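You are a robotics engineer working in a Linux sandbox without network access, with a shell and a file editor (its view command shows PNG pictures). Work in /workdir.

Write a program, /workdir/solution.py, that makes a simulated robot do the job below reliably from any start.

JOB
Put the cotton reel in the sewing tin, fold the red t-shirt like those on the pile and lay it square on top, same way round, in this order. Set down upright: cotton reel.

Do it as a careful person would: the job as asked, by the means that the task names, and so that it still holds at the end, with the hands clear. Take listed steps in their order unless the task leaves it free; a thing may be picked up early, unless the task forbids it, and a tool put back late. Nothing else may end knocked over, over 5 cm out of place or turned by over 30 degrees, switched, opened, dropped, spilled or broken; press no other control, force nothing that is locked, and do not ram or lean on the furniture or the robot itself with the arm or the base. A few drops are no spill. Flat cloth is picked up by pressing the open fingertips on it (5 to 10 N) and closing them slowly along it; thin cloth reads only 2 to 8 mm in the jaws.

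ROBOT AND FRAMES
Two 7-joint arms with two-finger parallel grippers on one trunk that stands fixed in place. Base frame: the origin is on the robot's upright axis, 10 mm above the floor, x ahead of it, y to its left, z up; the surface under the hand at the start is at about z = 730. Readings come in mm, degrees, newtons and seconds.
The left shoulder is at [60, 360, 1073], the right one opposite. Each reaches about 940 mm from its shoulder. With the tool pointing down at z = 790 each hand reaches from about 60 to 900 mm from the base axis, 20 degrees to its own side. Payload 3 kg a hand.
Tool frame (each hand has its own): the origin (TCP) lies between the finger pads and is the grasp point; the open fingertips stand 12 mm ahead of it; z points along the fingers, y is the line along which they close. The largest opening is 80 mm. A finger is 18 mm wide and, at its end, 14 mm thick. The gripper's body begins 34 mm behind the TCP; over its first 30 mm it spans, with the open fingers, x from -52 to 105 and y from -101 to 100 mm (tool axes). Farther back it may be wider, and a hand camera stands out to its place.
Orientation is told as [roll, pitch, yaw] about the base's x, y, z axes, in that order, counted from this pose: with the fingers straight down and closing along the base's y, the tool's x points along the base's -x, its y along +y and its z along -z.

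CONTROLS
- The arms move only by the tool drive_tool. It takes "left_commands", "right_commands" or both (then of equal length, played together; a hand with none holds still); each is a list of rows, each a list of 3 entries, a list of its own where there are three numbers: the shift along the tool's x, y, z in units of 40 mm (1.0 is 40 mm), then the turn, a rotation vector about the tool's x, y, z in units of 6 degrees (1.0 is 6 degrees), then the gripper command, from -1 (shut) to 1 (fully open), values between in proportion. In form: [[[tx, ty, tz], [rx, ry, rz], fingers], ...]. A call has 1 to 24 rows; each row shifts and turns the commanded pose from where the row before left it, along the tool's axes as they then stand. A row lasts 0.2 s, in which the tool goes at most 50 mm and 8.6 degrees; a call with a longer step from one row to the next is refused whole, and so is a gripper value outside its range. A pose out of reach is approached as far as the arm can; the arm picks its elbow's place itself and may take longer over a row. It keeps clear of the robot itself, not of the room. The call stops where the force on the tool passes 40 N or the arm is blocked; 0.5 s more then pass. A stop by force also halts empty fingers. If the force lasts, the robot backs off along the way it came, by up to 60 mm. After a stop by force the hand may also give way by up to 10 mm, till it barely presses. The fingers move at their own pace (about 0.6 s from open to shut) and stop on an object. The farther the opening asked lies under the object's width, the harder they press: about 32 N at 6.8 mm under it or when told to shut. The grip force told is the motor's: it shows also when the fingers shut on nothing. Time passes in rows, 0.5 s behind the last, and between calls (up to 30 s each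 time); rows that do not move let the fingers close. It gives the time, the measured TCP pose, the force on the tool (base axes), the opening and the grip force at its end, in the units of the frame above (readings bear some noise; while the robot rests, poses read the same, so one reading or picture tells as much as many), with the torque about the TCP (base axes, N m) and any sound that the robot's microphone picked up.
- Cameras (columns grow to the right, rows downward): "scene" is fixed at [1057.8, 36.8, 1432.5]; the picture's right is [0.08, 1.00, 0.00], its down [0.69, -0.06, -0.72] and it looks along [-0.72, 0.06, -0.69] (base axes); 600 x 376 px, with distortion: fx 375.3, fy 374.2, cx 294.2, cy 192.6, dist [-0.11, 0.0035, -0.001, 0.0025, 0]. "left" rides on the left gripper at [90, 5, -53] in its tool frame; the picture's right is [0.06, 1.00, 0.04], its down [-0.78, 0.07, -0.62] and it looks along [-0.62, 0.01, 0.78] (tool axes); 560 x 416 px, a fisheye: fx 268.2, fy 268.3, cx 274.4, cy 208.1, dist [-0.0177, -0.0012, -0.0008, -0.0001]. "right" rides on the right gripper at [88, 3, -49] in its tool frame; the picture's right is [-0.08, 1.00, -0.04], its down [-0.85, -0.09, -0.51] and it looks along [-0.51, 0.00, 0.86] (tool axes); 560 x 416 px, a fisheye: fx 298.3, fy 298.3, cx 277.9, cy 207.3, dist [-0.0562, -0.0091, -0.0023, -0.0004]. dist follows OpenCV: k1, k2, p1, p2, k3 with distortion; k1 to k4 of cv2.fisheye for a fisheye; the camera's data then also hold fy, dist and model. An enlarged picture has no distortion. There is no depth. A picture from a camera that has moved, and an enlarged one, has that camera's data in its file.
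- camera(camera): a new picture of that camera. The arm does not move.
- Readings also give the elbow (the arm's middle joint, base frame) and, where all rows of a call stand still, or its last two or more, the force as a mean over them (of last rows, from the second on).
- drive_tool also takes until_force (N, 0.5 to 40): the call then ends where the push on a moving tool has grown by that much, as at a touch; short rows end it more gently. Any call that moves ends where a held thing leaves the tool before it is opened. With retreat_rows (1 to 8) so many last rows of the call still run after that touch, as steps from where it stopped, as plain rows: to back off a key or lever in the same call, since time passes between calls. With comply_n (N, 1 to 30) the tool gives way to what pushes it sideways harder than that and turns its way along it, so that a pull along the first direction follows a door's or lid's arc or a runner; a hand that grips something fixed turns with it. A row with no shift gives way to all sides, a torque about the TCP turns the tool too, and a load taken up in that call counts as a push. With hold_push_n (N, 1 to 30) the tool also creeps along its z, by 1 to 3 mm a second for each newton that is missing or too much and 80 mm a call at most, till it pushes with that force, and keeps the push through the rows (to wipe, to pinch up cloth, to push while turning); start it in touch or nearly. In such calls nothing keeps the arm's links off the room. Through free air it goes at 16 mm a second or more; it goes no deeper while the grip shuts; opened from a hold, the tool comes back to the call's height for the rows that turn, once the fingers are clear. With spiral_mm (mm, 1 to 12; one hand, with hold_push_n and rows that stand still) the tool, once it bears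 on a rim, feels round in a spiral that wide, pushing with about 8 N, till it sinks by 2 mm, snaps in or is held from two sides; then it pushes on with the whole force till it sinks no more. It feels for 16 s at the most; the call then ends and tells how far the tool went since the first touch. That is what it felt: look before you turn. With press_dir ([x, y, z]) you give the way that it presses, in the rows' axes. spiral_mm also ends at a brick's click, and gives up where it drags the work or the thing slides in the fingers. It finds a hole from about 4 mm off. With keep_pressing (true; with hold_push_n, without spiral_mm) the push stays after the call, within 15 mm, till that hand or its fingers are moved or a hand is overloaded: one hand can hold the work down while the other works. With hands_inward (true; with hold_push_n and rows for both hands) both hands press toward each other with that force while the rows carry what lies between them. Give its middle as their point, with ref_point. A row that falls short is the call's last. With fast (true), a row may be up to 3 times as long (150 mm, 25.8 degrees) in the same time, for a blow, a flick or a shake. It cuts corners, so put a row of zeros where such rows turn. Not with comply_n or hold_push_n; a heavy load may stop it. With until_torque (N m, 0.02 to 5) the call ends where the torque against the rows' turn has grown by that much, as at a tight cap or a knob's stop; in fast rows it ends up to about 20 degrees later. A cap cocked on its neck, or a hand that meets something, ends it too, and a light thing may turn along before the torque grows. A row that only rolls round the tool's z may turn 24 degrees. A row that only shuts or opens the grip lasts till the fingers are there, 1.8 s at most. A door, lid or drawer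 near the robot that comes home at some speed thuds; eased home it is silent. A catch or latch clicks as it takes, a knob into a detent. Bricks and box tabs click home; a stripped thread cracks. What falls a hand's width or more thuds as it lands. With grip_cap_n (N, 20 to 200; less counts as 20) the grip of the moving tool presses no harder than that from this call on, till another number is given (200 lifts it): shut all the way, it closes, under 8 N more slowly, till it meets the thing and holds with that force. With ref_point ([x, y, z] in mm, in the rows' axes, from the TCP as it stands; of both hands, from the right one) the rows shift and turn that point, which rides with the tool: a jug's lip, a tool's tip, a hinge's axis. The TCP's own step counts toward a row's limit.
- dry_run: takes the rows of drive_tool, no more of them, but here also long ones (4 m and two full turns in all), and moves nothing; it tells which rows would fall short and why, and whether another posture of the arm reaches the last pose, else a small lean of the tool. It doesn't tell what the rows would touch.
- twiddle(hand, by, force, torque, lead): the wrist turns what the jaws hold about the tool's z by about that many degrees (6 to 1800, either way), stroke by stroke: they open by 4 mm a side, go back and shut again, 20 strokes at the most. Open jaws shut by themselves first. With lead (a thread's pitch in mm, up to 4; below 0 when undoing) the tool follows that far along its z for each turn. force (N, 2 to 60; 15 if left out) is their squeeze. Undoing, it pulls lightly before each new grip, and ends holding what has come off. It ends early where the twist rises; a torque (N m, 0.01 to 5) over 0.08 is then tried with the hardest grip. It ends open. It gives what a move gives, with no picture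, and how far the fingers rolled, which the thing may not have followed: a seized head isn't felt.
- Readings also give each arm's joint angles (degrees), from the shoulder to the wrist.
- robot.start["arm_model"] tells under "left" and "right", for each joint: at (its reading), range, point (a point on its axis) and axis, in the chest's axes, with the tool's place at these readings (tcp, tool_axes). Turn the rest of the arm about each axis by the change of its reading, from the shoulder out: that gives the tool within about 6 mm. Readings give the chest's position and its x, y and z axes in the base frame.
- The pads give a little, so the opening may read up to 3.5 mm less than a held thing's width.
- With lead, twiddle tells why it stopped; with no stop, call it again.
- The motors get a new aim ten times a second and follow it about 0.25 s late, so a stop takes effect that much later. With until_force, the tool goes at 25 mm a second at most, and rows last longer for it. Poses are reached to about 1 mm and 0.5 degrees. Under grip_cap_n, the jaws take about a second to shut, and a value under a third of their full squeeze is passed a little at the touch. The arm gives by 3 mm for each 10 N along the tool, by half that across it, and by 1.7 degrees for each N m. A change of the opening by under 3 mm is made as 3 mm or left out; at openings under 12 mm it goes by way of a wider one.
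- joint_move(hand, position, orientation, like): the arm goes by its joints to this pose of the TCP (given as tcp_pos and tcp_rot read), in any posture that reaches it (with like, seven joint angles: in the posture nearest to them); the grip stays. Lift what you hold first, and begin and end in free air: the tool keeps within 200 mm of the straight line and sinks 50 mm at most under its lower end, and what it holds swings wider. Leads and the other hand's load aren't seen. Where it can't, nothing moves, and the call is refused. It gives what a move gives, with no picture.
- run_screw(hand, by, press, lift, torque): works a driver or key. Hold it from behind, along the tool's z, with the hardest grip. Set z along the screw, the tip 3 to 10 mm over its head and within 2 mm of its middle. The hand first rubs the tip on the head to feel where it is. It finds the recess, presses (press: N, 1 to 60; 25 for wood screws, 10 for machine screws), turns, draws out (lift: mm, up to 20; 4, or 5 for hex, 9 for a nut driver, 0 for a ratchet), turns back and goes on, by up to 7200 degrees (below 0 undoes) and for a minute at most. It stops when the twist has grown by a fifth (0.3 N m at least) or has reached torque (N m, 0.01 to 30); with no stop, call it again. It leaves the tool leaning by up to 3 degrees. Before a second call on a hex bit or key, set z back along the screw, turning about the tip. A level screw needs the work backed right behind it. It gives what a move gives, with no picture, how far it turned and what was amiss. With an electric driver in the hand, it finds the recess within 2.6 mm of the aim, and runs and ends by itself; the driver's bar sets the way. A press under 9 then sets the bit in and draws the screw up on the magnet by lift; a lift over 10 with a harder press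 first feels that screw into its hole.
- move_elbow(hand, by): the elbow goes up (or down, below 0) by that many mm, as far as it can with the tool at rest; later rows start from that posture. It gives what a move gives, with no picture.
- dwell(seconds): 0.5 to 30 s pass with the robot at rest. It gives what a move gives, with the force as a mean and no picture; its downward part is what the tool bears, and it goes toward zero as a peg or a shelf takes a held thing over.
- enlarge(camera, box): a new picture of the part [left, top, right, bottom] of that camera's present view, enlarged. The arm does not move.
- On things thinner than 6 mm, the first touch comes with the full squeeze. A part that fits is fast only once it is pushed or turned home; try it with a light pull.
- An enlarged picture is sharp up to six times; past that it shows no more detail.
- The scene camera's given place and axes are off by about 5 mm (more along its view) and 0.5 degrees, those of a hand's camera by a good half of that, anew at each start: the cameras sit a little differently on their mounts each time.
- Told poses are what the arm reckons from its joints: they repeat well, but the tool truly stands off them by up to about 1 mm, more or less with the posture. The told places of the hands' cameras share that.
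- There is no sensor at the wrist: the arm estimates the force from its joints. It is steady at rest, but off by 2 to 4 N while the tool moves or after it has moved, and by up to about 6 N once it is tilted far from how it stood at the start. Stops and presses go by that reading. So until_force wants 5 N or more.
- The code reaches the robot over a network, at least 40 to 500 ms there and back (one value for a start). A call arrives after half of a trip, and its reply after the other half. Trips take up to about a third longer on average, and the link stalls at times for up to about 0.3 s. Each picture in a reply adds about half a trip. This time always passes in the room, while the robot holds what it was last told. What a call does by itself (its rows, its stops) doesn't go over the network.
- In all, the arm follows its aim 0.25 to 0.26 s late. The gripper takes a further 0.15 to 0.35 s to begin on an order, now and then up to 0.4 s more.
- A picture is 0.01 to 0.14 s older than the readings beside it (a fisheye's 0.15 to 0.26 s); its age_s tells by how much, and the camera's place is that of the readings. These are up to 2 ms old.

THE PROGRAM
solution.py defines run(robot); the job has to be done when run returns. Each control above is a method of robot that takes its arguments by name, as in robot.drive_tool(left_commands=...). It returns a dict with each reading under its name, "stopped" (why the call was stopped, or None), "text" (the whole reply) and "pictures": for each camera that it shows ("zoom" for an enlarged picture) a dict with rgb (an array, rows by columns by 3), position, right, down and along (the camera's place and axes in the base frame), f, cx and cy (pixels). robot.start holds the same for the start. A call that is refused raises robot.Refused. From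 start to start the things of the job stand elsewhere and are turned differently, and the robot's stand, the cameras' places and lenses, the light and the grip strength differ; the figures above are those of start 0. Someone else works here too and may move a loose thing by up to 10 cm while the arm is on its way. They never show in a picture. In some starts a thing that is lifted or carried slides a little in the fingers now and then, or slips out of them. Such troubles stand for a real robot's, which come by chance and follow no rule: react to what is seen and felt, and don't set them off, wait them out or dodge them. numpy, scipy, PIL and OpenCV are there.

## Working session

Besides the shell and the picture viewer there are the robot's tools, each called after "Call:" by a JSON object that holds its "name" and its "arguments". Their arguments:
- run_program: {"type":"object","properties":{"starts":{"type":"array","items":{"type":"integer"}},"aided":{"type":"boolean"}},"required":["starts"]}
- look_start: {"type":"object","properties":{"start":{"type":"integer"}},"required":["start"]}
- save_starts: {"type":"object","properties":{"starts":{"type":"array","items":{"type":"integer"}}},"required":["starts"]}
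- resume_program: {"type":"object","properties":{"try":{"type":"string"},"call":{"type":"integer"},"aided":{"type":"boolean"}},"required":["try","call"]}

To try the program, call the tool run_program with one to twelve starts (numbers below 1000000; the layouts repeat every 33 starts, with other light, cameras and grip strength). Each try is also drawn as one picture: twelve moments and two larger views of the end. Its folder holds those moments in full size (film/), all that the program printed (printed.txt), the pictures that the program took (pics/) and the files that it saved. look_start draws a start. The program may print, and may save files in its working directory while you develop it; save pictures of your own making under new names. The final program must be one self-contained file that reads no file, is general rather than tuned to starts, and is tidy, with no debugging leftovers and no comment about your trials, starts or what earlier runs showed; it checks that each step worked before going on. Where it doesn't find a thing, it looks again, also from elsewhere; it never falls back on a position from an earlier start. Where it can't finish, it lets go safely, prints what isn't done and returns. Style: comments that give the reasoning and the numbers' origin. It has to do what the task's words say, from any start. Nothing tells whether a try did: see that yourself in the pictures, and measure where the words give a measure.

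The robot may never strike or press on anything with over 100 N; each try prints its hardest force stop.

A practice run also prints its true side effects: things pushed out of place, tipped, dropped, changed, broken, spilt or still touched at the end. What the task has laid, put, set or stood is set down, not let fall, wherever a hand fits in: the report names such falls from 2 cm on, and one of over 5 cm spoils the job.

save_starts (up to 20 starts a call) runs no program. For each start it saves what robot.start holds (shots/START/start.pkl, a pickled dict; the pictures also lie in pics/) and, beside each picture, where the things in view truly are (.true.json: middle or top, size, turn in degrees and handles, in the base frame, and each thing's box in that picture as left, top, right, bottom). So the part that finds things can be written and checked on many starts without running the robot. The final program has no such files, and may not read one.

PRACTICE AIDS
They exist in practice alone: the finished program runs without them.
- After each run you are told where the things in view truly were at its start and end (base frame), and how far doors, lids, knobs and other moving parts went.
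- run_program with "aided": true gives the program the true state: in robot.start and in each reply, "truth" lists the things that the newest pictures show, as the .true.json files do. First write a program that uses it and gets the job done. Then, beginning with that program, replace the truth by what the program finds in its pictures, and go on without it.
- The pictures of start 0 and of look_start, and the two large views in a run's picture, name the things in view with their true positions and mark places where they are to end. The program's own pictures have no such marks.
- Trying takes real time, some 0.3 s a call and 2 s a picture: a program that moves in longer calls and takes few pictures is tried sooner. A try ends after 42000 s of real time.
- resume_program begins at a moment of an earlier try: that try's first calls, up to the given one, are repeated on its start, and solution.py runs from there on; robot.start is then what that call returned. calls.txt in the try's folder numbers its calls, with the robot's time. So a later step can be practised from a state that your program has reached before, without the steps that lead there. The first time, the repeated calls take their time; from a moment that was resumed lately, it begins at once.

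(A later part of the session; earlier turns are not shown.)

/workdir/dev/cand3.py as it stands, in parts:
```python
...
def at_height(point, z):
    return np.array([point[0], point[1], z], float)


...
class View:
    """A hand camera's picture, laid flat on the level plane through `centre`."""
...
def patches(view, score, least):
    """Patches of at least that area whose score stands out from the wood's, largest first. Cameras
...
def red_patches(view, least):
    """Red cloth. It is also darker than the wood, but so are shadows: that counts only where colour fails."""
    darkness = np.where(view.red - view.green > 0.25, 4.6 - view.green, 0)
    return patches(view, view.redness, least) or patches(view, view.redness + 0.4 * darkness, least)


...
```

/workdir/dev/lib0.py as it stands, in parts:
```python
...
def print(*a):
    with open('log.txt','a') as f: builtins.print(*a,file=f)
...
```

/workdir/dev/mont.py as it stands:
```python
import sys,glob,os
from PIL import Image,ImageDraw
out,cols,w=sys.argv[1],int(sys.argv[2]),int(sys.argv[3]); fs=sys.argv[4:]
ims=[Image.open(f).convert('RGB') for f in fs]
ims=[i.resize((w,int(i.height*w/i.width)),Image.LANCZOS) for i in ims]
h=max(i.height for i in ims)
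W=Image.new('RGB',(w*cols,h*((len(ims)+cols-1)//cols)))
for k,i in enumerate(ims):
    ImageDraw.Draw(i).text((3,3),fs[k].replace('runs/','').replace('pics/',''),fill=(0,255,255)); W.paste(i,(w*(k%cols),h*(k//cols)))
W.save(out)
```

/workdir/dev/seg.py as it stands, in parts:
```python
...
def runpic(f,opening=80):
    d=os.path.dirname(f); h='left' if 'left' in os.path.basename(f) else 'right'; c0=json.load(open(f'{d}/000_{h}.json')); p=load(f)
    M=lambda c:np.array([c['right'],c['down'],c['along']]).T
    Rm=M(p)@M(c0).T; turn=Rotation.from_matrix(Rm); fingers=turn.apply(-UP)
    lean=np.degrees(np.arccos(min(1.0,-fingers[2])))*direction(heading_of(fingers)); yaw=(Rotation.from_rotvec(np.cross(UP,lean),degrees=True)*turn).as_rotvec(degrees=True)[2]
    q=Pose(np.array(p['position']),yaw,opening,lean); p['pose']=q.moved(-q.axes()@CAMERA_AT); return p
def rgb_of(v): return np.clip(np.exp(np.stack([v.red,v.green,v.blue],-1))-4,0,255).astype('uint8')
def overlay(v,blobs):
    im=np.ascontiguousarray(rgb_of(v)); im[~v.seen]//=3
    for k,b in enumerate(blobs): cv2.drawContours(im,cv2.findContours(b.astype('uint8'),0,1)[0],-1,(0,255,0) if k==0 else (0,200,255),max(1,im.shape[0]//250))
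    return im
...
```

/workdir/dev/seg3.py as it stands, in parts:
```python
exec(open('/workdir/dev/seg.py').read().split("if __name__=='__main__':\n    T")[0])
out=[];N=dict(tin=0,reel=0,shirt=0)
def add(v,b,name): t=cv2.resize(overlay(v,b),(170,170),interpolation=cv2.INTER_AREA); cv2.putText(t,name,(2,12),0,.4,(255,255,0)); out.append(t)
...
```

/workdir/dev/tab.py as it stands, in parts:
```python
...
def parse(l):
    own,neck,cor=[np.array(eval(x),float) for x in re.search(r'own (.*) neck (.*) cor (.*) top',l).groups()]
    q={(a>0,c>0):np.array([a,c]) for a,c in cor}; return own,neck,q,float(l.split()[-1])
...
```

Call:
{"name": "run_program", "arguments": {"starts": [222,223,224,225,226,227,229,230,231,232,233,234]}}

```text
start 222: the program ran to its end; ended at 462 s after 246 calls; force stops 0; side effects: none; picture: runs/053_start222/film.png
truly, at the start (base frame, mm): cotton reel middle [325.0, 26.0, 772.0], turned 42.0 degrees; sewing tin top [732.0, -144.0, 753.0], turned -16.0 degrees; red t-shirt middle [562.0, 278.0, 752.0], its own corners (two of the hem, then the upper outer ends) [[354.0, 39.0, 752.0], [267.0, 394.0, 752.0], [627.0, 570.0, 752.0], [754.0, 48.0, 751.0]], the middle of its top edge [770.0, 327.0, 751.0], 100% lying open; sewing tin middle [732.0, -144.0, 773.0], turned -16.0 degrees; folded red t-shirt middle [498.0, -213.0, 802.0], turned -83.0 degrees; folded red t-shirt middle [495.0, -214.0, 781.0], turned -82.0 degrees; folded red t-shirt middle [502.0, -221.0, 760.0], turned -84.0 degrees
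truly, at the end (base frame, mm): cotton reel middle [735.0, -148.0, 776.0], turned 43.0 degrees; sewing tin top [732.0, -144.0, 754.0], turned -16.0 degrees; red t-shirt middle [498.0, -212.0, 823.0], its own corners (two of the hem, then the upper outer ends) [[593.0, -140.0, 818.0], [611.0, -265.0, 819.0], [562.0, -190.0, 818.0], [545.0, -239.0, 823.0]], the middle of its top edge [618.0, -186.0, 807.0], 30% lying open; folded red t-shirt middle [498.0, -213.0, 802.0], turned -83.0 degrees; folded red t-shirt middle [495.0, -214.0, 781.0], turned -82.0 degrees; folded red t-shirt middle [502.0, -221.0, 760.0], turned -84.0 degrees; sewing tin middle [732.0, -144.0, 773.0], turned -16.0 degrees
Done: the reel stands in the tin and the folded t-shirt lies on the pile.

start 223: the program ran to its end; ended at 460 s after 245 calls; force stops 0; side effects: none; picture: runs/053_start223/film.png
truly, at the start (base frame, mm): cotton reel middle [385.0, -105.0, 769.0], turned 5.0 degrees; sewing tin top [766.0, -247.0, 750.0], turned 14.0 degrees; red t-shirt middle [617.0, 180.0, 748.0], its own corners (two of the hem, then the upper outer ends) [[369.0, -18.0, 747.0], [346.0, 346.0, 748.0], [727.0, 462.0, 748.0], [760.0, -86.0, 748.0]], the middle of its top edge [840.0, 194.0, 747.0], 100% lying open; folded red t-shirt middle [485.0, -293.0, 797.0], turned -91.0 degrees; folded red t-shirt middle [485.0, -292.0, 776.0], turned -90.0 degrees; folded red t-shirt middle [488.0, -300.0, 756.0], turned -93.0 degrees; sewing tin middle [766.0, -247.0, 772.0], turned 14.0 degrees
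truly, at the end (base frame, mm): cotton reel middle [764.0, -243.0, 774.0], turned 5.0 degrees; sewing tin top [766.0, -247.0, 750.0], turned 14.0 degrees; red t-shirt middle [472.0, -286.0, 819.0], its own corners (two of the hem, then the upper outer ends) [[569.0, -256.0, 816.0], [575.0, -327.0, 818.0], [524.0, -260.0, 819.0], [523.0, -306.0, 819.0]], the middle of its top edge [598.0, -279.0, 809.0], 30% lying open; folded red t-shirt middle [485.0, -293.0, 797.0], turned -91.0 degrees; folded red t-shirt middle [485.0, -292.0, 776.0], turned -90.0 degrees; folded red t-shirt middle [488.0, -300.0, 756.0], turned -93.0 degrees; sewing tin middle [766.0, -247.0, 772.0], turned 14.0 degrees
Done: the reel stands in the tin and the folded t-shirt lies on the pile.

start 224: the program ran to its end; ended at 518 s after 255 calls; force stops 0; side effects: none; picture: runs/053_start224/film.png
truly, at the start (base frame, mm): cotton reel middle [418.0, -45.0, 767.0], turned 1.0 degrees; sewing tin top [737.0, -197.0, 746.0], turned -55.0 degrees; red t-shirt middle [710.0, 240.0, 744.0], its own corners (two of the hem, then the upper outer ends) [[420.0, 111.0, 743.0], [489.0, 469.0, 744.0], [887.0, 485.0, 744.0], [782.0, -53.0, 744.0]], the middle of its top edge [929.0, 198.0, 743.0], 100% lying open; folded red t-shirt middle [446.0, -209.0, 793.0], turned -107.0 degrees; folded red t-shirt middle [443.0, -211.0, 772.0], turned -106.0 degrees; folded red t-shirt middle [447.0, -220.0, 752.0], turned -108.0 degrees; sewing tin middle [737.0, -197.0, 768.0], turned -55.0 degrees
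truly, at the end (base frame, mm): cotton reel middle [741.0, -197.0, 771.0], turned 3.0 degrees; sewing tin top [737.0, -197.0, 746.0], turned -55.0 degrees; red t-shirt middle [446.0, -210.0, 815.0], its own corners (two of the hem, then the upper outer ends) [[561.0, -171.0, 807.0], [533.0, -287.0, 809.0], [513.0, -211.0, 813.0], [499.0, -238.0, 814.0]], the middle of its top edge [560.0, -251.0, 803.0], 29% lying open; folded red t-shirt middle [446.0, -209.0, 793.0], turned -107.0 degrees; folded red t-shirt middle [443.0, -211.0, 772.0], turned -106.0 degrees; folded red t-shirt middle [447.0, -220.0, 752.0], turned -108.0 degrees; sewing tin middle [737.0, -197.0, 768.0], turned -55.0 degrees
Done: the reel stands in the tin and the folded t-shirt lies on the pile.

start 225: the program ran to its end; ended at 473 s after 245 calls; force stops 0; side effects: none; picture: runs/053_start225/film.png
truly, at the start (base frame, mm): cotton reel middle [492.0, 10.0, 774.0], turned 6.0 degrees; sewing tin top [801.0, -145.0, 752.0], turned 2.0 degrees; red t-shirt middle [612.0, 312.0, 750.0], its own corners (two of the hem, then the upper outer ends) [[420.0, 60.0, 750.0], [309.0, 407.0, 751.0], [650.0, 612.0, 751.0], [816.0, 89.0, 751.0]], the middle of its top edge [825.0, 380.0, 750.0], 100% lying open; folded red t-shirt middle [580.0, -216.0, 800.0], turned -84.0 degrees; folded red t-shirt middle [578.0, -219.0, 779.0], turned -83.0 degrees; folded red t-shirt middle [585.0, -226.0, 758.0], turned -86.0 degrees; sewing tin middle [801.0, -145.0, 775.0], turned 2.0 degrees
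truly, at the end (base frame, mm): cotton reel middle [802.0, -144.0, 778.0], turned 5.0 degrees; sewing tin top [801.0, -145.0, 752.0], turned 2.0 degrees; red t-shirt middle [563.0, -220.0, 822.0], its own corners (two of the hem, then the upper outer ends) [[661.0, -193.0, 819.0], [663.0, -257.0, 821.0], [625.0, -195.0, 822.0], [620.0, -237.0, 826.0]], the middle of its top edge [687.0, -193.0, 812.0], 29% lying open; folded red t-shirt middle [580.0, -216.0, 800.0], turned -84.0 degrees; folded red t-shirt middle [578.0, -219.0, 779.0], turned -83.0 degrees; folded red t-shirt middle [585.0, -226.0, 758.0], turned -86.0 degrees; sewing tin middle [801.0, -145.0, 775.0], turned 2.0 degrees
Done: the reel stands in the tin and the folded t-shirt lies on the pile.

start 226: the program ran to its end; ended at 443 s after 234 calls; force stops 0; side effects: none; picture: runs/053_start226/film.png
truly, at the start (base frame, mm): cotton reel middle [424.0, -54.0, 768.0], turned 17.0 degrees; sewing tin top [631.0, -311.0, 747.0], turned 6.0 degrees; red t-shirt middle [619.0, 218.0, 745.0], its own corners (two of the hem, then the upper outer ends) [[343.0, 61.0, 744.0], [377.0, 424.0, 745.0], [770.0, 480.0, 745.0], [720.0, -67.0, 745.0]], the middle of its top edge [842.0, 197.0, 744.0], 100% lying open; folded red t-shirt middle [390.0, -261.0, 794.0], turned -101.0 degrees; folded red t-shirt middle [388.0, -261.0, 773.0], turned -100.0 degrees; sewing tin middle [631.0, -311.0, 769.0], turned 6.0 degrees; folded red t-shirt middle [392.0, -270.0, 753.0], turned -102.0 degrees
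truly, at the end (base frame, mm): cotton reel middle [632.0, -308.0, 772.0], turned 17.0 degrees; sewing tin top [631.0, -311.0, 747.0], turned 6.0 degrees; red t-shirt middle [380.0, -258.0, 817.0], its own corners (two of the hem, then the upper outer ends) [[484.0, -222.0, 819.0], [454.0, -324.0, 817.0], [447.0, -241.0, 813.0], [425.0, -289.0, 826.0]], the middle of its top edge [508.0, -278.0, 805.0], 29% lying open; sewing tin middle [631.0, -311.0, 769.0], turned 6.0 degrees; folded red t-shirt middle [390.0, -261.0, 794.0], turned -101.0 degrees; folded red t-shirt middle [388.0, -261.0, 773.0], turned -100.0 degrees; folded red t-shirt middle [392.0, -270.0, 753.0], turned -102.0 degrees
Done: the reel stands in the tin and the folded t-shirt lies on the pile.

start 227: the program ran to its end; ended at 422 s after 239 calls; force stops 0; side effects: none; picture: runs/053_start227/film.png
truly, at the start (base frame, mm): cotton reel middle [510.0, -65.0, 769.0], turned 13.0 degrees; sewing tin top [731.0, -204.0, 749.0], turned -26.0 degrees; red t-shirt middle [666.0, 163.0, 747.0], its own corners (two of the hem, then the upper outer ends) [[385.0, 16.0, 747.0], [433.0, 377.0, 748.0], [828.0, 418.0, 748.0], [756.0, -126.0, 748.0]], the middle of its top edge [888.0, 133.0, 746.0], 100% lying open; folded red t-shirt middle [421.0, -229.0, 797.0], turned -99.0 degrees; folded red t-shirt middle [423.0, -227.0, 776.0], turned -98.0 degrees; folded red t-shirt middle [426.0, -235.0, 755.0], turned -101.0 degrees; sewing tin middle [731.0, -204.0, 771.0], turned -26.0 degrees
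truly, at the end (base frame, mm): cotton reel middle [731.0, -203.0, 773.0], turned 12.0 degrees; sewing tin top [731.0, -204.0, 749.0], turned -26.0 degrees; red t-shirt middle [412.0, -228.0, 820.0], its own corners (two of the hem, then the upper outer ends) [[508.0, -203.0, 817.0], [509.0, -276.0, 817.0], [475.0, -195.0, 820.0], [455.0, -278.0, 825.0]], the middle of its top edge [537.0, -252.0, 808.0], 29% lying open; folded red t-shirt middle [421.0, -229.0, 797.0], turned -99.0 degrees; sewing tin middle [731.0, -204.0, 771.0], turned -26.0 degrees; folded red t-shirt middle [423.0, -227.0, 776.0], turned -98.0 degrees; folded red t-shirt middle [426.0, -235.0, 755.0], turned -101.0 degrees
Done: the reel stands in the tin and the folded t-shirt lies on the pile.

start 229: the program ran to its end; ended at 511 s after 256 calls; force stops 0; side effects: none; picture: runs/053_start229/film.png
truly, at the start (base frame, mm): cotton reel middle [347.0, -14.0, 765.0], turned 8.0 degrees; sewing tin top [811.0, -106.0, 746.0], turned 34.0 degrees; red t-shirt middle [575.0, 261.0, 744.0], its own corners (two of the hem, then the upper outer ends) [[359.0, 29.0, 743.0], [283.0, 385.0, 744.0], [641.0, 556.0, 745.0], [756.0, 20.0, 745.0]], the middle of its top edge [794.0, 308.0, 743.0], 100% lying open; folded red t-shirt middle [486.0, -204.0, 794.0], turned -75.0 degrees; folded red t-shirt middle [486.0, -199.0, 773.0], turned -74.0 degrees; folded red t-shirt middle [494.0, -204.0, 752.0], turned -77.0 degrees; sewing tin middle [811.0, -106.0, 766.0], turned 34.0 degrees
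truly, at the end (base frame, mm): cotton reel middle [814.0, -100.0, 769.0], turned 8.0 degrees; sewing tin top [811.0, -106.0, 746.0], turned 34.0 degrees; red t-shirt middle [480.0, -208.0, 817.0], its own corners (two of the hem, then the upper outer ends) [[560.0, -97.0, 806.0], [586.0, -260.0, 812.0], [537.0, -182.0, 810.0], [544.0, -204.0, 821.0]], the middle of its top edge [602.0, -180.0, 805.0], 30% lying open; folded red t-shirt middle [486.0, -204.0, 794.0], turned -75.0 degrees; folded red t-shirt middle [486.0, -199.0, 773.0], turned -74.0 degrees; folded red t-shirt middle [494.0, -204.0, 752.0], turned -77.0 degrees; sewing tin middle [811.0, -106.0, 766.0], turned 34.0 degrees
Done: the reel stands in the tin and the folded t-shirt lies on the pile.

start 230: the program ran to its end; ended at 452 s after 252 calls; force stops 0; side effects: none; picture: runs/053_start230/film.png
truly, at the start (base frame, mm): cotton reel middle [361.0, -143.0, 755.0], turned -13.0 degrees; sewing tin top [687.0, -246.0, 735.0], turned -10.0 degrees; red t-shirt middle [597.0, 130.0, 734.0], its own corners (two of the hem, then the upper outer ends) [[333.0, -47.0, 733.0], [341.0, 318.0, 734.0], [729.0, 402.0, 734.0], [718.0, -147.0, 734.0]], the middle of its top edge [821.0, 126.0, 733.0], 100% lying open; sewing tin middle [687.0, -246.0, 755.0], turned -10.0 degrees; folded red t-shirt middle [390.0, -323.0, 783.0], turned -91.0 degrees; folded red t-shirt middle [392.0, -320.0, 762.0], turned -90.0 degrees; folded red t-shirt middle [396.0, -327.0, 742.0], turned -92.0 degrees
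truly, at the end (base frame, mm): cotton reel middle [691.0, -249.0, 759.0], turned -13.0 degrees; sewing tin top [687.0, -246.0, 735.0], turned -9.0 degrees; red t-shirt middle [389.0, -320.0, 807.0], its own corners (two of the hem, then the upper outer ends) [[499.0, -259.0, 799.0], [493.0, -393.0, 801.0], [441.0, -281.0, 805.0], [440.0, -362.0, 809.0]], the middle of its top edge [509.0, -316.0, 793.0], 27% lying open; folded red t-shirt middle [390.0, -323.0, 783.0], turned -91.0 degrees; sewing tin middle [687.0, -246.0, 755.0], turned -9.0 degrees; folded red t-shirt middle [392.0, -320.0, 762.0], turned -90.0 degrees; folded red t-shirt middle [396.0, -327.0, 742.0], turned -92.0 degrees
Done: the reel stands in the tin and the folded t-shirt lies on the pile.

start 231: the program ran to its end; ended at 548 s after 262 calls; force stops 0; side effects: none; picture: runs/053_start231/film.png
truly, at the start (base frame, mm): cotton reel middle [302.0, 78.0, 756.0], turned 178.0 degrees; sewing tin top [670.0, -136.0, 735.0], turned -11.0 degrees; red t-shirt middle [649.0, 250.0, 733.0], its own corners (two of the hem, then the upper outer ends) [[392.0, 64.0, 732.0], [387.0, 428.0, 733.0], [772.0, 527.0, 733.0], [781.0, -22.0, 733.0]], the middle of its top edge [873.0, 254.0, 732.0], 100% lying open; folded red t-shirt middle [434.0, -210.0, 782.0], turned -91.0 degrees; folded red t-shirt middle [432.0, -209.0, 761.0], turned -90.0 degrees; folded red t-shirt middle [437.0, -217.0, 741.0], turned -93.0 degrees; sewing tin middle [670.0, -136.0, 757.0], turned -11.0 degrees
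truly, at the end (base frame, mm): cotton reel middle [672.0, -134.0, 760.0], turned 178.0 degrees; sewing tin top [670.0, -136.0, 735.0], turned -11.0 degrees; red t-shirt middle [428.0, -214.0, 807.0], its own corners (two of the hem, then the upper outer ends) [[536.0, -152.0, 804.0], [525.0, -264.0, 811.0], [479.0, -190.0, 801.0], [480.0, -244.0, 810.0]], the middle of its top edge [546.0, -214.0, 794.0], 29% lying open; folded red t-shirt middle [434.0, -210.0, 782.0], turned -91.0 degrees; folded red t-shirt middle [432.0, -209.0, 761.0], turned -90.0 degrees; folded red t-shirt middle [437.0, -217.0, 741.0], turned -93.0 degrees; sewing tin middle [670.0, -136.0, 757.0], turned -11.0 degrees
Done: the reel stands in the tin and the folded t-shirt lies on the pile.

start 232: the program ran to its end; ended at 621 s after 341 calls; force stops 0; side effects: none; picture: runs/053_start232/film.png
truly, at the start (base frame, mm): cotton reel middle [342.0, -21.0, 769.0], turned 152.0 degrees; sewing tin top [673.0, -219.0, 749.0], turned -19.0 degrees; red t-shirt middle [579.0, 242.0, 747.0], its own corners (two of the hem, then the upper outer ends) [[337.0, 36.0, 747.0], [303.0, 399.0, 748.0], [680.0, 527.0, 748.0], [730.0, -20.0, 748.0]], the middle of its top edge [802.0, 262.0, 747.0], 100% lying open; sewing tin middle [673.0, -219.0, 770.0], turned -19.0 degrees; folded red t-shirt middle [440.0, -224.0, 797.0], turned -80.0 degrees; folded red t-shirt middle [441.0, -219.0, 776.0], turned -79.0 degrees; folded red t-shirt middle [449.0, -226.0, 755.0], turned -82.0 degrees
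truly, at the end (base frame, mm): cotton reel middle [673.0, -222.0, 773.0], turned 151.0 degrees; sewing tin top [673.0, -219.0, 749.0], turned -19.0 degrees; red t-shirt middle [439.0, -231.0, 821.0], its own corners (two of the hem, then the upper outer ends) [[536.0, -179.0, 814.0], [537.0, -274.0, 821.0], [483.0, -199.0, 816.0], [507.0, -250.0, 830.0]], the middle of its top edge [564.0, -214.0, 803.0], 30% lying open; sewing tin middle [673.0, -219.0, 770.0], turned -19.0 degrees; folded red t-shirt middle [440.0, -224.0, 797.0], turned -80.0 degrees; folded red t-shirt middle [441.0, -219.0, 776.0], turned -79.0 degrees; folded red t-shirt middle [449.0, -226.0, 755.0], turned -82.0 degrees
Done: the reel stands in the tin and the folded t-shirt lies on the pile.

start 233: the program ran to its end; ended at 472 s after 247 calls; force stops 0; side effects: none; picture: runs/053_start233/film.png
truly, at the start (base frame, mm): cotton reel middle [467.0, -39.0, 757.0], turned 13.0 degrees; sewing tin top [766.0, -201.0, 738.0], turned 34.0 degrees; red t-shirt middle [571.0, 245.0, 737.0], its own corners (two of the hem, then the upper outer ends) [[368.0, 1.0, 736.0], [272.0, 352.0, 737.0], [621.0, 543.0, 737.0], [766.0, 14.0, 737.0]], the middle of its top edge [787.0, 304.0, 736.0], 100% lying open; folded red t-shirt middle [491.0, -264.0, 786.0], turned -76.0 degrees; sewing tin middle [766.0, -201.0, 757.0], turned 34.0 degrees; folded red t-shirt middle [491.0, -259.0, 765.0], turned -74.0 degrees; folded red t-shirt middle [500.0, -265.0, 745.0], turned -77.0 degrees
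truly, at the end (base frame, mm): cotton reel middle [768.0, -205.0, 760.0], turned 13.0 degrees; red t-shirt middle [490.0, -260.0, 810.0], its own corners (two of the hem, then the upper outer ends) [[570.0, -163.0, 807.0], [593.0, -299.0, 808.0], [546.0, -224.0, 811.0], [552.0, -271.0, 818.0]], the middle of its top edge [609.0, -233.0, 793.0], 30% lying open; folded red t-shirt middle [491.0, -264.0, 786.0], turned -76.0 degrees; folded red t-shirt middle [491.0, -259.0, 765.0], turned -74.0 degrees; folded red t-shirt middle [500.0, -265.0, 745.0], turned -77.0 degrees; sewing tin middle [766.0, -201.0, 757.0], turned 34.0 degrees
Done: the reel stands in the tin and the folded t-shirt lies on the pile.

start 234: the program ran to its end; ended at 546 s after 264 calls; force stops 0; side effects: none; picture: runs/053_start234/film.png
truly, at the start (base frame, mm): cotton reel middle [422.0, 16.0, 772.0], turned 18.0 degrees; sewing tin top [813.0, -153.0, 754.0], turned 2.0 degrees; red t-shirt middle [687.0, 285.0, 752.0], its own corners (two of the hem, then the upper outer ends) [[399.0, 152.0, 751.0], [465.0, 511.0, 752.0], [862.0, 532.0, 752.0], [763.0, -8.0, 752.0]], the middle of its top edge [908.0, 244.0, 751.0], 100% lying open; folded red t-shirt middle [425.0, -160.0, 802.0], turned -105.0 degrees; folded red t-shirt middle [422.0, -160.0, 781.0], turned -104.0 degrees; folded red t-shirt middle [426.0, -169.0, 760.0], turned -107.0 degrees; sewing tin middle [813.0, -153.0, 774.0], turned 2.0 degrees
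truly, at the end (base frame, mm): cotton reel middle [813.0, -154.0, 776.0], turned 18.0 degrees; sewing tin top [813.0, -153.0, 754.0], turned 2.0 degrees; red t-shirt middle [408.0, -154.0, 825.0], its own corners (two of the hem, then the upper outer ends) [[512.0, -154.0, 821.0], [503.0, -219.0, 825.0], [469.0, -136.0, 827.0], [443.0, -192.0, 832.0]], the middle of its top edge [523.0, -193.0, 814.0], 29% lying open; folded red t-shirt middle [425.0, -160.0, 802.0], turned -105.0 degrees; folded red t-shirt middle [426.0, -169.0, 760.0], turned -107.0 degrees; folded red t-shirt middle [422.0, -160.0, 781.0], turned -104.0 degrees; sewing tin middle [813.0, -153.0, 774.0], turned 2.0 degrees
Done: the reel stands in the tin and the folded t-shirt lies on the pile.
```

```bash
cd /workdir; python3 dev/fin.py 053
```

```text
start  size   far near left right (beyond the top shirt) turn  rise
 222  244x238    3   -3   14    9    1.2   19
 223  248x227   -9   13   15   -3    0.4   20
 224  241x229    3   -5    8    6    1.5   21
 225  252x226   -9   17    3    8    0.4   26
 226  251x226   -2   10    6    5    1.0   24
 227  256x222   -0   12    4    3    0.9   25
 229  256x238   -1   12    5   18   -0.8   31
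 230  243x222    3   -4    9   -2    0.8   26
 231  251x241    0    6    4   22   -0.8   27
 232  241x225   -6    3   -1   11   -2.0   23
 233  241x234   -2   -1   15    4    0.8   20
 234  252x226   -9   17    4    7    0.5   30
```

View /tmp/a.png

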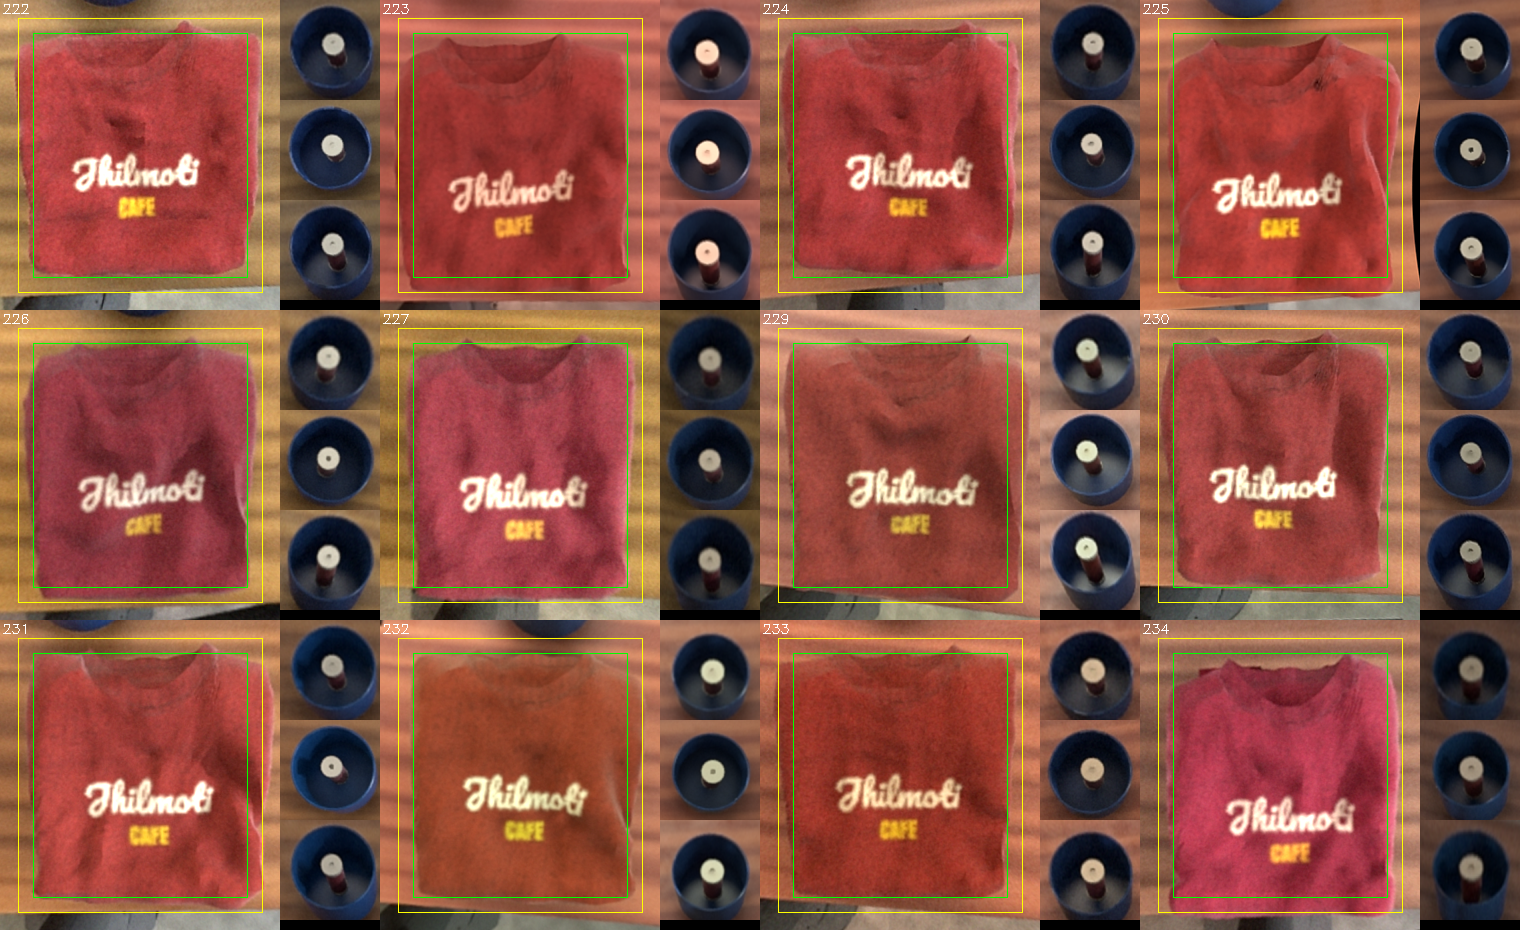

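```bash
cd /workdir && cat > dev/len.py <<'E'
import re,glob,numpy as np,sys
exec(open('/workdir/dev/tab.py').read().split('rows=[]')[0])
R=[]
for f in sorted(sum([glob.glob(f'/workdir/runs/{r}_*/log.txt') for r in sys.argv[1:]],[])):
    L=open(f).read().split('\n'); g=lambda k:[l for l in L if k in l][-1]
    try:
        o,n,q,t=parse(g('PACK')); ho,hn,hq,_=parse(g('HANG')); O,N,Q,T=parse(g(' END own'))
        pl=(q[1,1][0]+q[1,0][0])/2-n[0]; cr=(Q[0,1][0]+Q[0,0][0])/2
    except (IndexError,KeyError,AttributeError): continue
    w=[float(x) for x in re.findall(r' w(\S+)',g('close_on'))]
    v=[pl,335-hn[2],pl-335+hn[2],N[0],cr,N[0]-cr,T,np.mean(w)]; R.append(v)
    print(f[14:17],f.split('start')[1][:-8],'len %3d hang %3d bite %3d| neck %3d crease %3d len %3d top %2d w %.1f'%tuple(v))
print(np.mean(R,0).round(1),np.std(R,0).round(1)); print(np.corrcoef(np.array(R).T)[3:7].round(2))
E
python3 dev/len.py 040 041 042 043 044 045 046 048 049; ls runs/053_start232/pics/*.png | xargs -n1 basename | tr '\n' ' ' | sed 's/.png//g;s/_right/r/g;s/_left/l/g'
```

```text
041 170 len 220 hang 238 bite -18| neck 117 crease -108 len 225 top 36 w 7.5
041 172 len 222 hang 239 bite -17| neck 115 crease -107 len 222 top 37 w 7.7
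041 177 len 221 hang 244 bite -22| neck 119 crease -107 len 226 top 37 w 7.2
041 179 len 220 hang 240 bite -19| neck 119 crease -106 len 225 top 34 w 6.9
041 182 len 226 hang 239 bite -12| neck 112 crease -121 len 233 top 34 w 8.1
041 192 len 225 hang 238 bite -12| neck 121 crease -110 len 231 top 38 w 7.3
041 193 len 223 hang 246 bite -22| neck 121 crease -107 len 228 top 38 w 7.0
041 194 len 221 hang 233 bite -11| neck 108 crease -119 len 227 top 33 w 7.6
041 196 len 221 hang 235 bite -13| neck 119 crease -109 len 228 top 35 w 7.3
041 197 len 224 hang 239 bite -15| neck 116 crease -115 len 231 top 36 w 7.6
042 134 len 223 hang 242 bite -18| neck 123 crease -103 len 226 top 36 w 6.2
042 144 len 225 hang 235 bite -10| neck 112 crease -117 len 229 top 31 w 6.8
042 146 len 223 hang 235 bite -12| neck 107 crease -114 len 221 top 40 w 8.1
042 168 len 228 hang 238 bite  -9| neck 117 crease -117 len 234 top 39 w 7.4
042 172 len 223 hang 240 bite -17| neck 117 crease -105 len 222 top 37 w 7.3
042 177 len 223 hang 246 bite -22| neck 119 crease -107 len 226 top 36 w 6.4
042 182 len 235 hang 251 bite -15| neck 123 crease -117 len 240 top 32 w 6.5
042 192 len 228 hang 246 bite -18| neck 124 crease -109 len 233 top 37 w 7.4
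042 193 len 226 hang 244 bite -18| neck 123 crease -102 len 225 top 39 w 7.8
044 102 len 215 hang 232 bite -17| neck 104 crease -116 len 220 top 40 w 6.7
044 134 len 224 hang 240 bite -16| neck 123 crease -108 len 231 top 33 w 7.1
044 146 len 221 hang 240 bite -18| neck 123 crease -112 len 235 top 38 w 7.8
044 165 len 213 hang 225 bite -12| neck 107 crease -119 len 226 top 43 w 7.8
044 173 len 229 hang 238 bite  -8| neck 119 crease -115 len 234 top 34 w 7.8
044 177 len 231 hang 249 bite -18| neck 121 crease -105 len 226 top 32 w 7.8
044 182 len 231 hang 243 bite -11| neck 122 crease -115 len 237 top 32 w 7.9
044 183 len 221 hang 239 bite -17| neck 114 crease -113 len 227 top 36 w 6.9
044 190 len 232 hang 246 bite -14| neck 126 crease -115 len 241 top 35 w 7.8
044 193 len 223 hang 240 bite -16| neck 113 crease -118 len 231 top 30 w 6.8
044 194 len 223 hang 233 bite  -9| neck 115 crease -114 len 229 top 35 w 8.2
[ 224.3  239.8  -15.5  117.3 -111.9  229.2   35.8    7.4] [4.6 5.4 3.9 5.6 5.3 5.3 2.9 0.5]
[[ 0.62  0.76 -0.32  1.    0.53  0.53 -0.24 -0.11]
 [-0.05  0.44 -0.68  0.53  1.   -0.44  0.15 -0.24]
 [ 0.71  0.37  0.33  0.53 -0.44  1.   -0.4   0.12]
 [-0.52 -0.36 -0.13 -0.24  0.15 -0.4   1.    0.18]]
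000l 000r 000_scene 006l 018l 026r 031r 036r 041r 045r 048r 052r 062r 075r 078r 087l 091r 098l 114l 119l 134l 137r 144l 148r 154r 161r 168r 178l 182r 188r 195r 201r 212l 215r 224l 240l 245l 257l 260l 264r 271l 274l 278r 286l 296l 302r 307r 311r 317l 328l 340l 343l 351l 354l 357r 365l 367r 379r 383r 387r 
```

```bash
cd /workdir && d=runs/053_start232/pics; python3 dev/mont.py /tmp/a.png 4 380 $d/119_left.png $d/134_left.png $d/137_right.png $d/144_left.png $d/148_right.png $d/154_right.png $d/168_right.png $d/178_left.png $d/182_right.png $d/201_right.png $d/212_left.png $d/215_right.png
```

```text
(no output)
```

View /tmp/a.png

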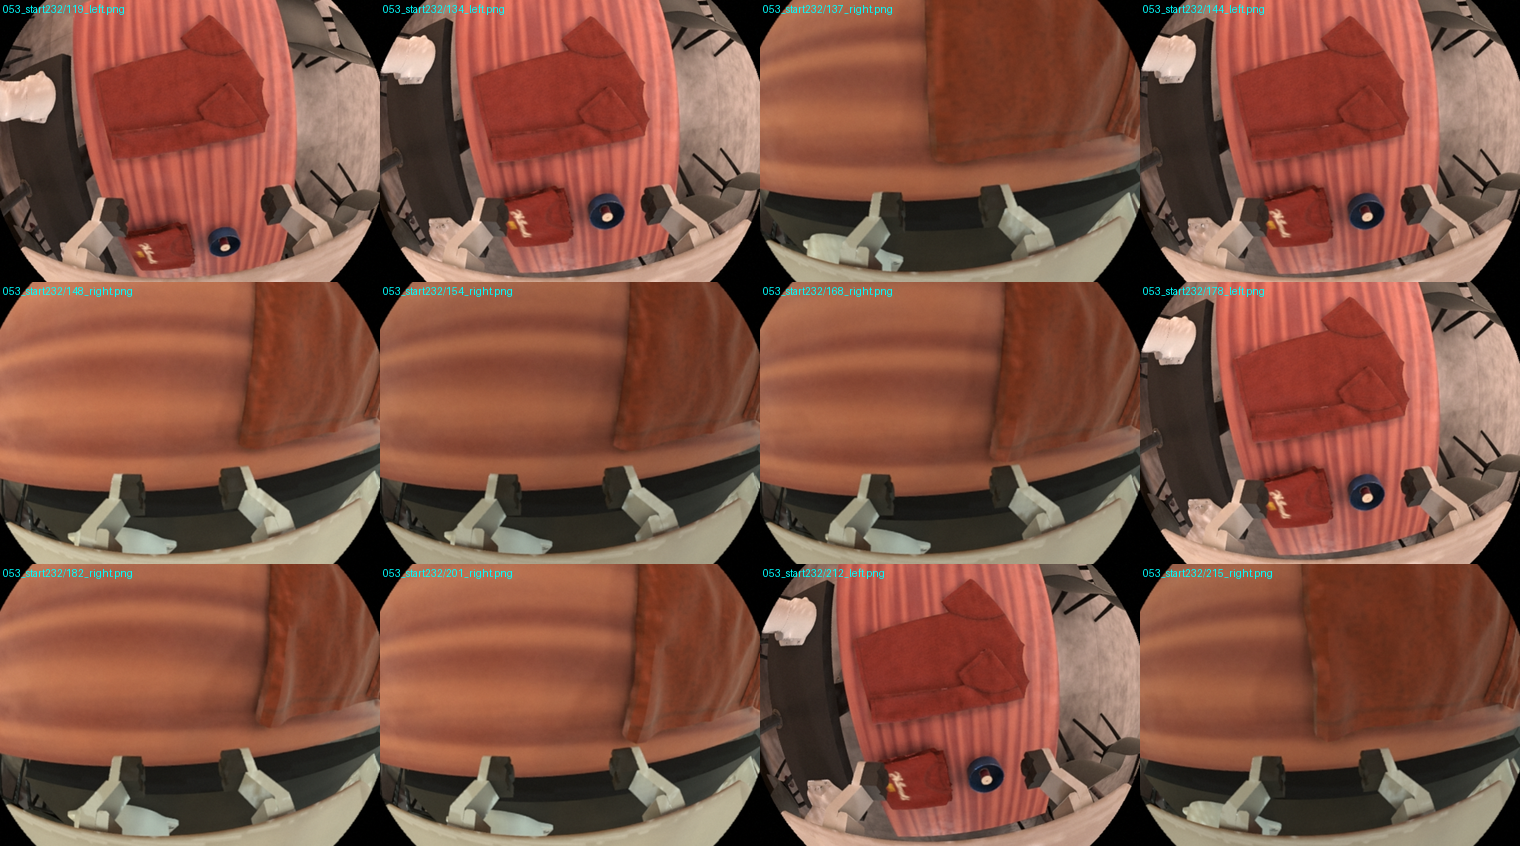

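```bash
cd /workdir && cat > dev/r232.py <<'E'
exec(open('/workdir/dev/seg.py').read().split("if __name__=='__main__':\n    T")[0])
d='runs/053_start232/pics/'; T=[];U=[]
for f,rad in [('134_left',459),('144_left',459),('178_left',459),('137_right',110),('148_right',110)]:
    p=runpic(d+f+'.png',80 if rad>200 else 42); c=at_height(p['position'] if rad>200 else p['pose'].point,749); v=View(p,c,rad,max(1,rad/250))
    T.append(cv2.resize(overlay(v,red_patches(v,1500)),(300,300))); U.append(cv2.resize(cv2.applyColorMap(np.clip(v.redness*200,0,255).astype('uint8'),cv2.COLORMAP_JET)[...,::-1],(300,300)))
    print(f,len(patches(v,v.redness,1500)))
Image.fromarray(np.concatenate([np.concatenate(T,1),np.concatenate(U,1)])).save('/tmp/a.png')
E
python3 dev/r232.py; cat dev/seg3.py | head -40; cat dev/col.py | head -12
```

```text
134_left 3
144_left 2
178_left 2
137_right 0
148_right 0
exec(open('/workdir/dev/seg.py').read().split("if __name__=='__main__':\n    T")[0])
out=[];N=dict(tin=0,reel=0,shirt=0)
def add(v,b,name): t=cv2.resize(overlay(v,b),(170,170),interpolation=cv2.INTER_AREA); cv2.putText(t,name,(2,12),0,.4,(255,255,0)); out.append(t)
def vis(v,P,r): return v.sample(v.seen.astype(float),circle(P,r)).min()>.9 and project(v.picture,P)[2]<0.85
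for n,p,T in shots():
    for k,name,find,r in(('tin','sewing tin',find_tin,75),('reel','cotton reel',find_flange,30)):
        if name not in T: continue
        t=T[name]; P=at_height(t['centre'],t['foot_top_z'][1]); v=View(p,P,200,1.7)
        if not vis(v,P,r) or np.linalg.norm((P-v.eye)[:2])>1.0*(v.eye[2]-P[2]): continue
        if 'folded red t-shirt' in T and k=='reel':
            q=T['folded red t-shirt']; v.seen&=~v.covered_by(Box(np.array(q['centre']),q['yaw']+90,229,205).rim())
        d=find(v); N[k]+=1
        if not d or np.linalg.norm(d.middle-P)>(18 if k=='tin' else 6): add(v,[d.blob] if d else [],n+k)
    if int(n[:-1])%33 in(4,11,17,21,22,24): continue
    v=View(p,np.array(T['red t-shirt']['centre']),420,3); M,F=shirt_mask(v,T); M&=v.seen
    if v.area(M)<60000: continue
    b=red_patches(v,15000); N['shirt']+=1
    if not b or max((x&M).sum()/(x|M).sum() for x in b)<.92: add(v,b,n)
print(N,len(out)); out=out[:36]; out+=[out[0]*0]*(-len(out)%9)
Image.fromarray(np.concatenate([np.concatenate(out[i:i+9],1) for i in range(0,len(out),9)])).save('/tmp/a.png')
import os
exec(open('/workdir/dev/vis.py').read())
def shots():
    for i in sorted(int(x) for x in os.listdir('/workdir/shots')):
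        s=pickle.load(open(f'/workdir/shots/{i}/start.pkl','rb')); T={}
        for c in ('scene','left','right'):
            for t in json.load(open(f'/workdir/shots/{i}/pics/000_{c}.true.json'))['things']:
                if 'top' not in t and not (t['name'] in T and T[t['name']]['centre'][2]>t['centre'][2]): T[t['name']]=t
        for h in SIDE: yield f'{i}{h[0]}',dict(s['pictures'][h],pose=Pose(np.array(s[h+'_tcp_pos']),0)),T
def shirt_mask(v,T):
    s=T['red t-shirt']; o=np.array(s['own_corners']); m=o[:2].mean(0); F=Frame(m,heading_of(np.array(s['neck'])-m))
    P=F.at(*np.concatenate([HALF_SHIRT,(HALF_SHIRT*(1,-1))[::-1]]).T)
```

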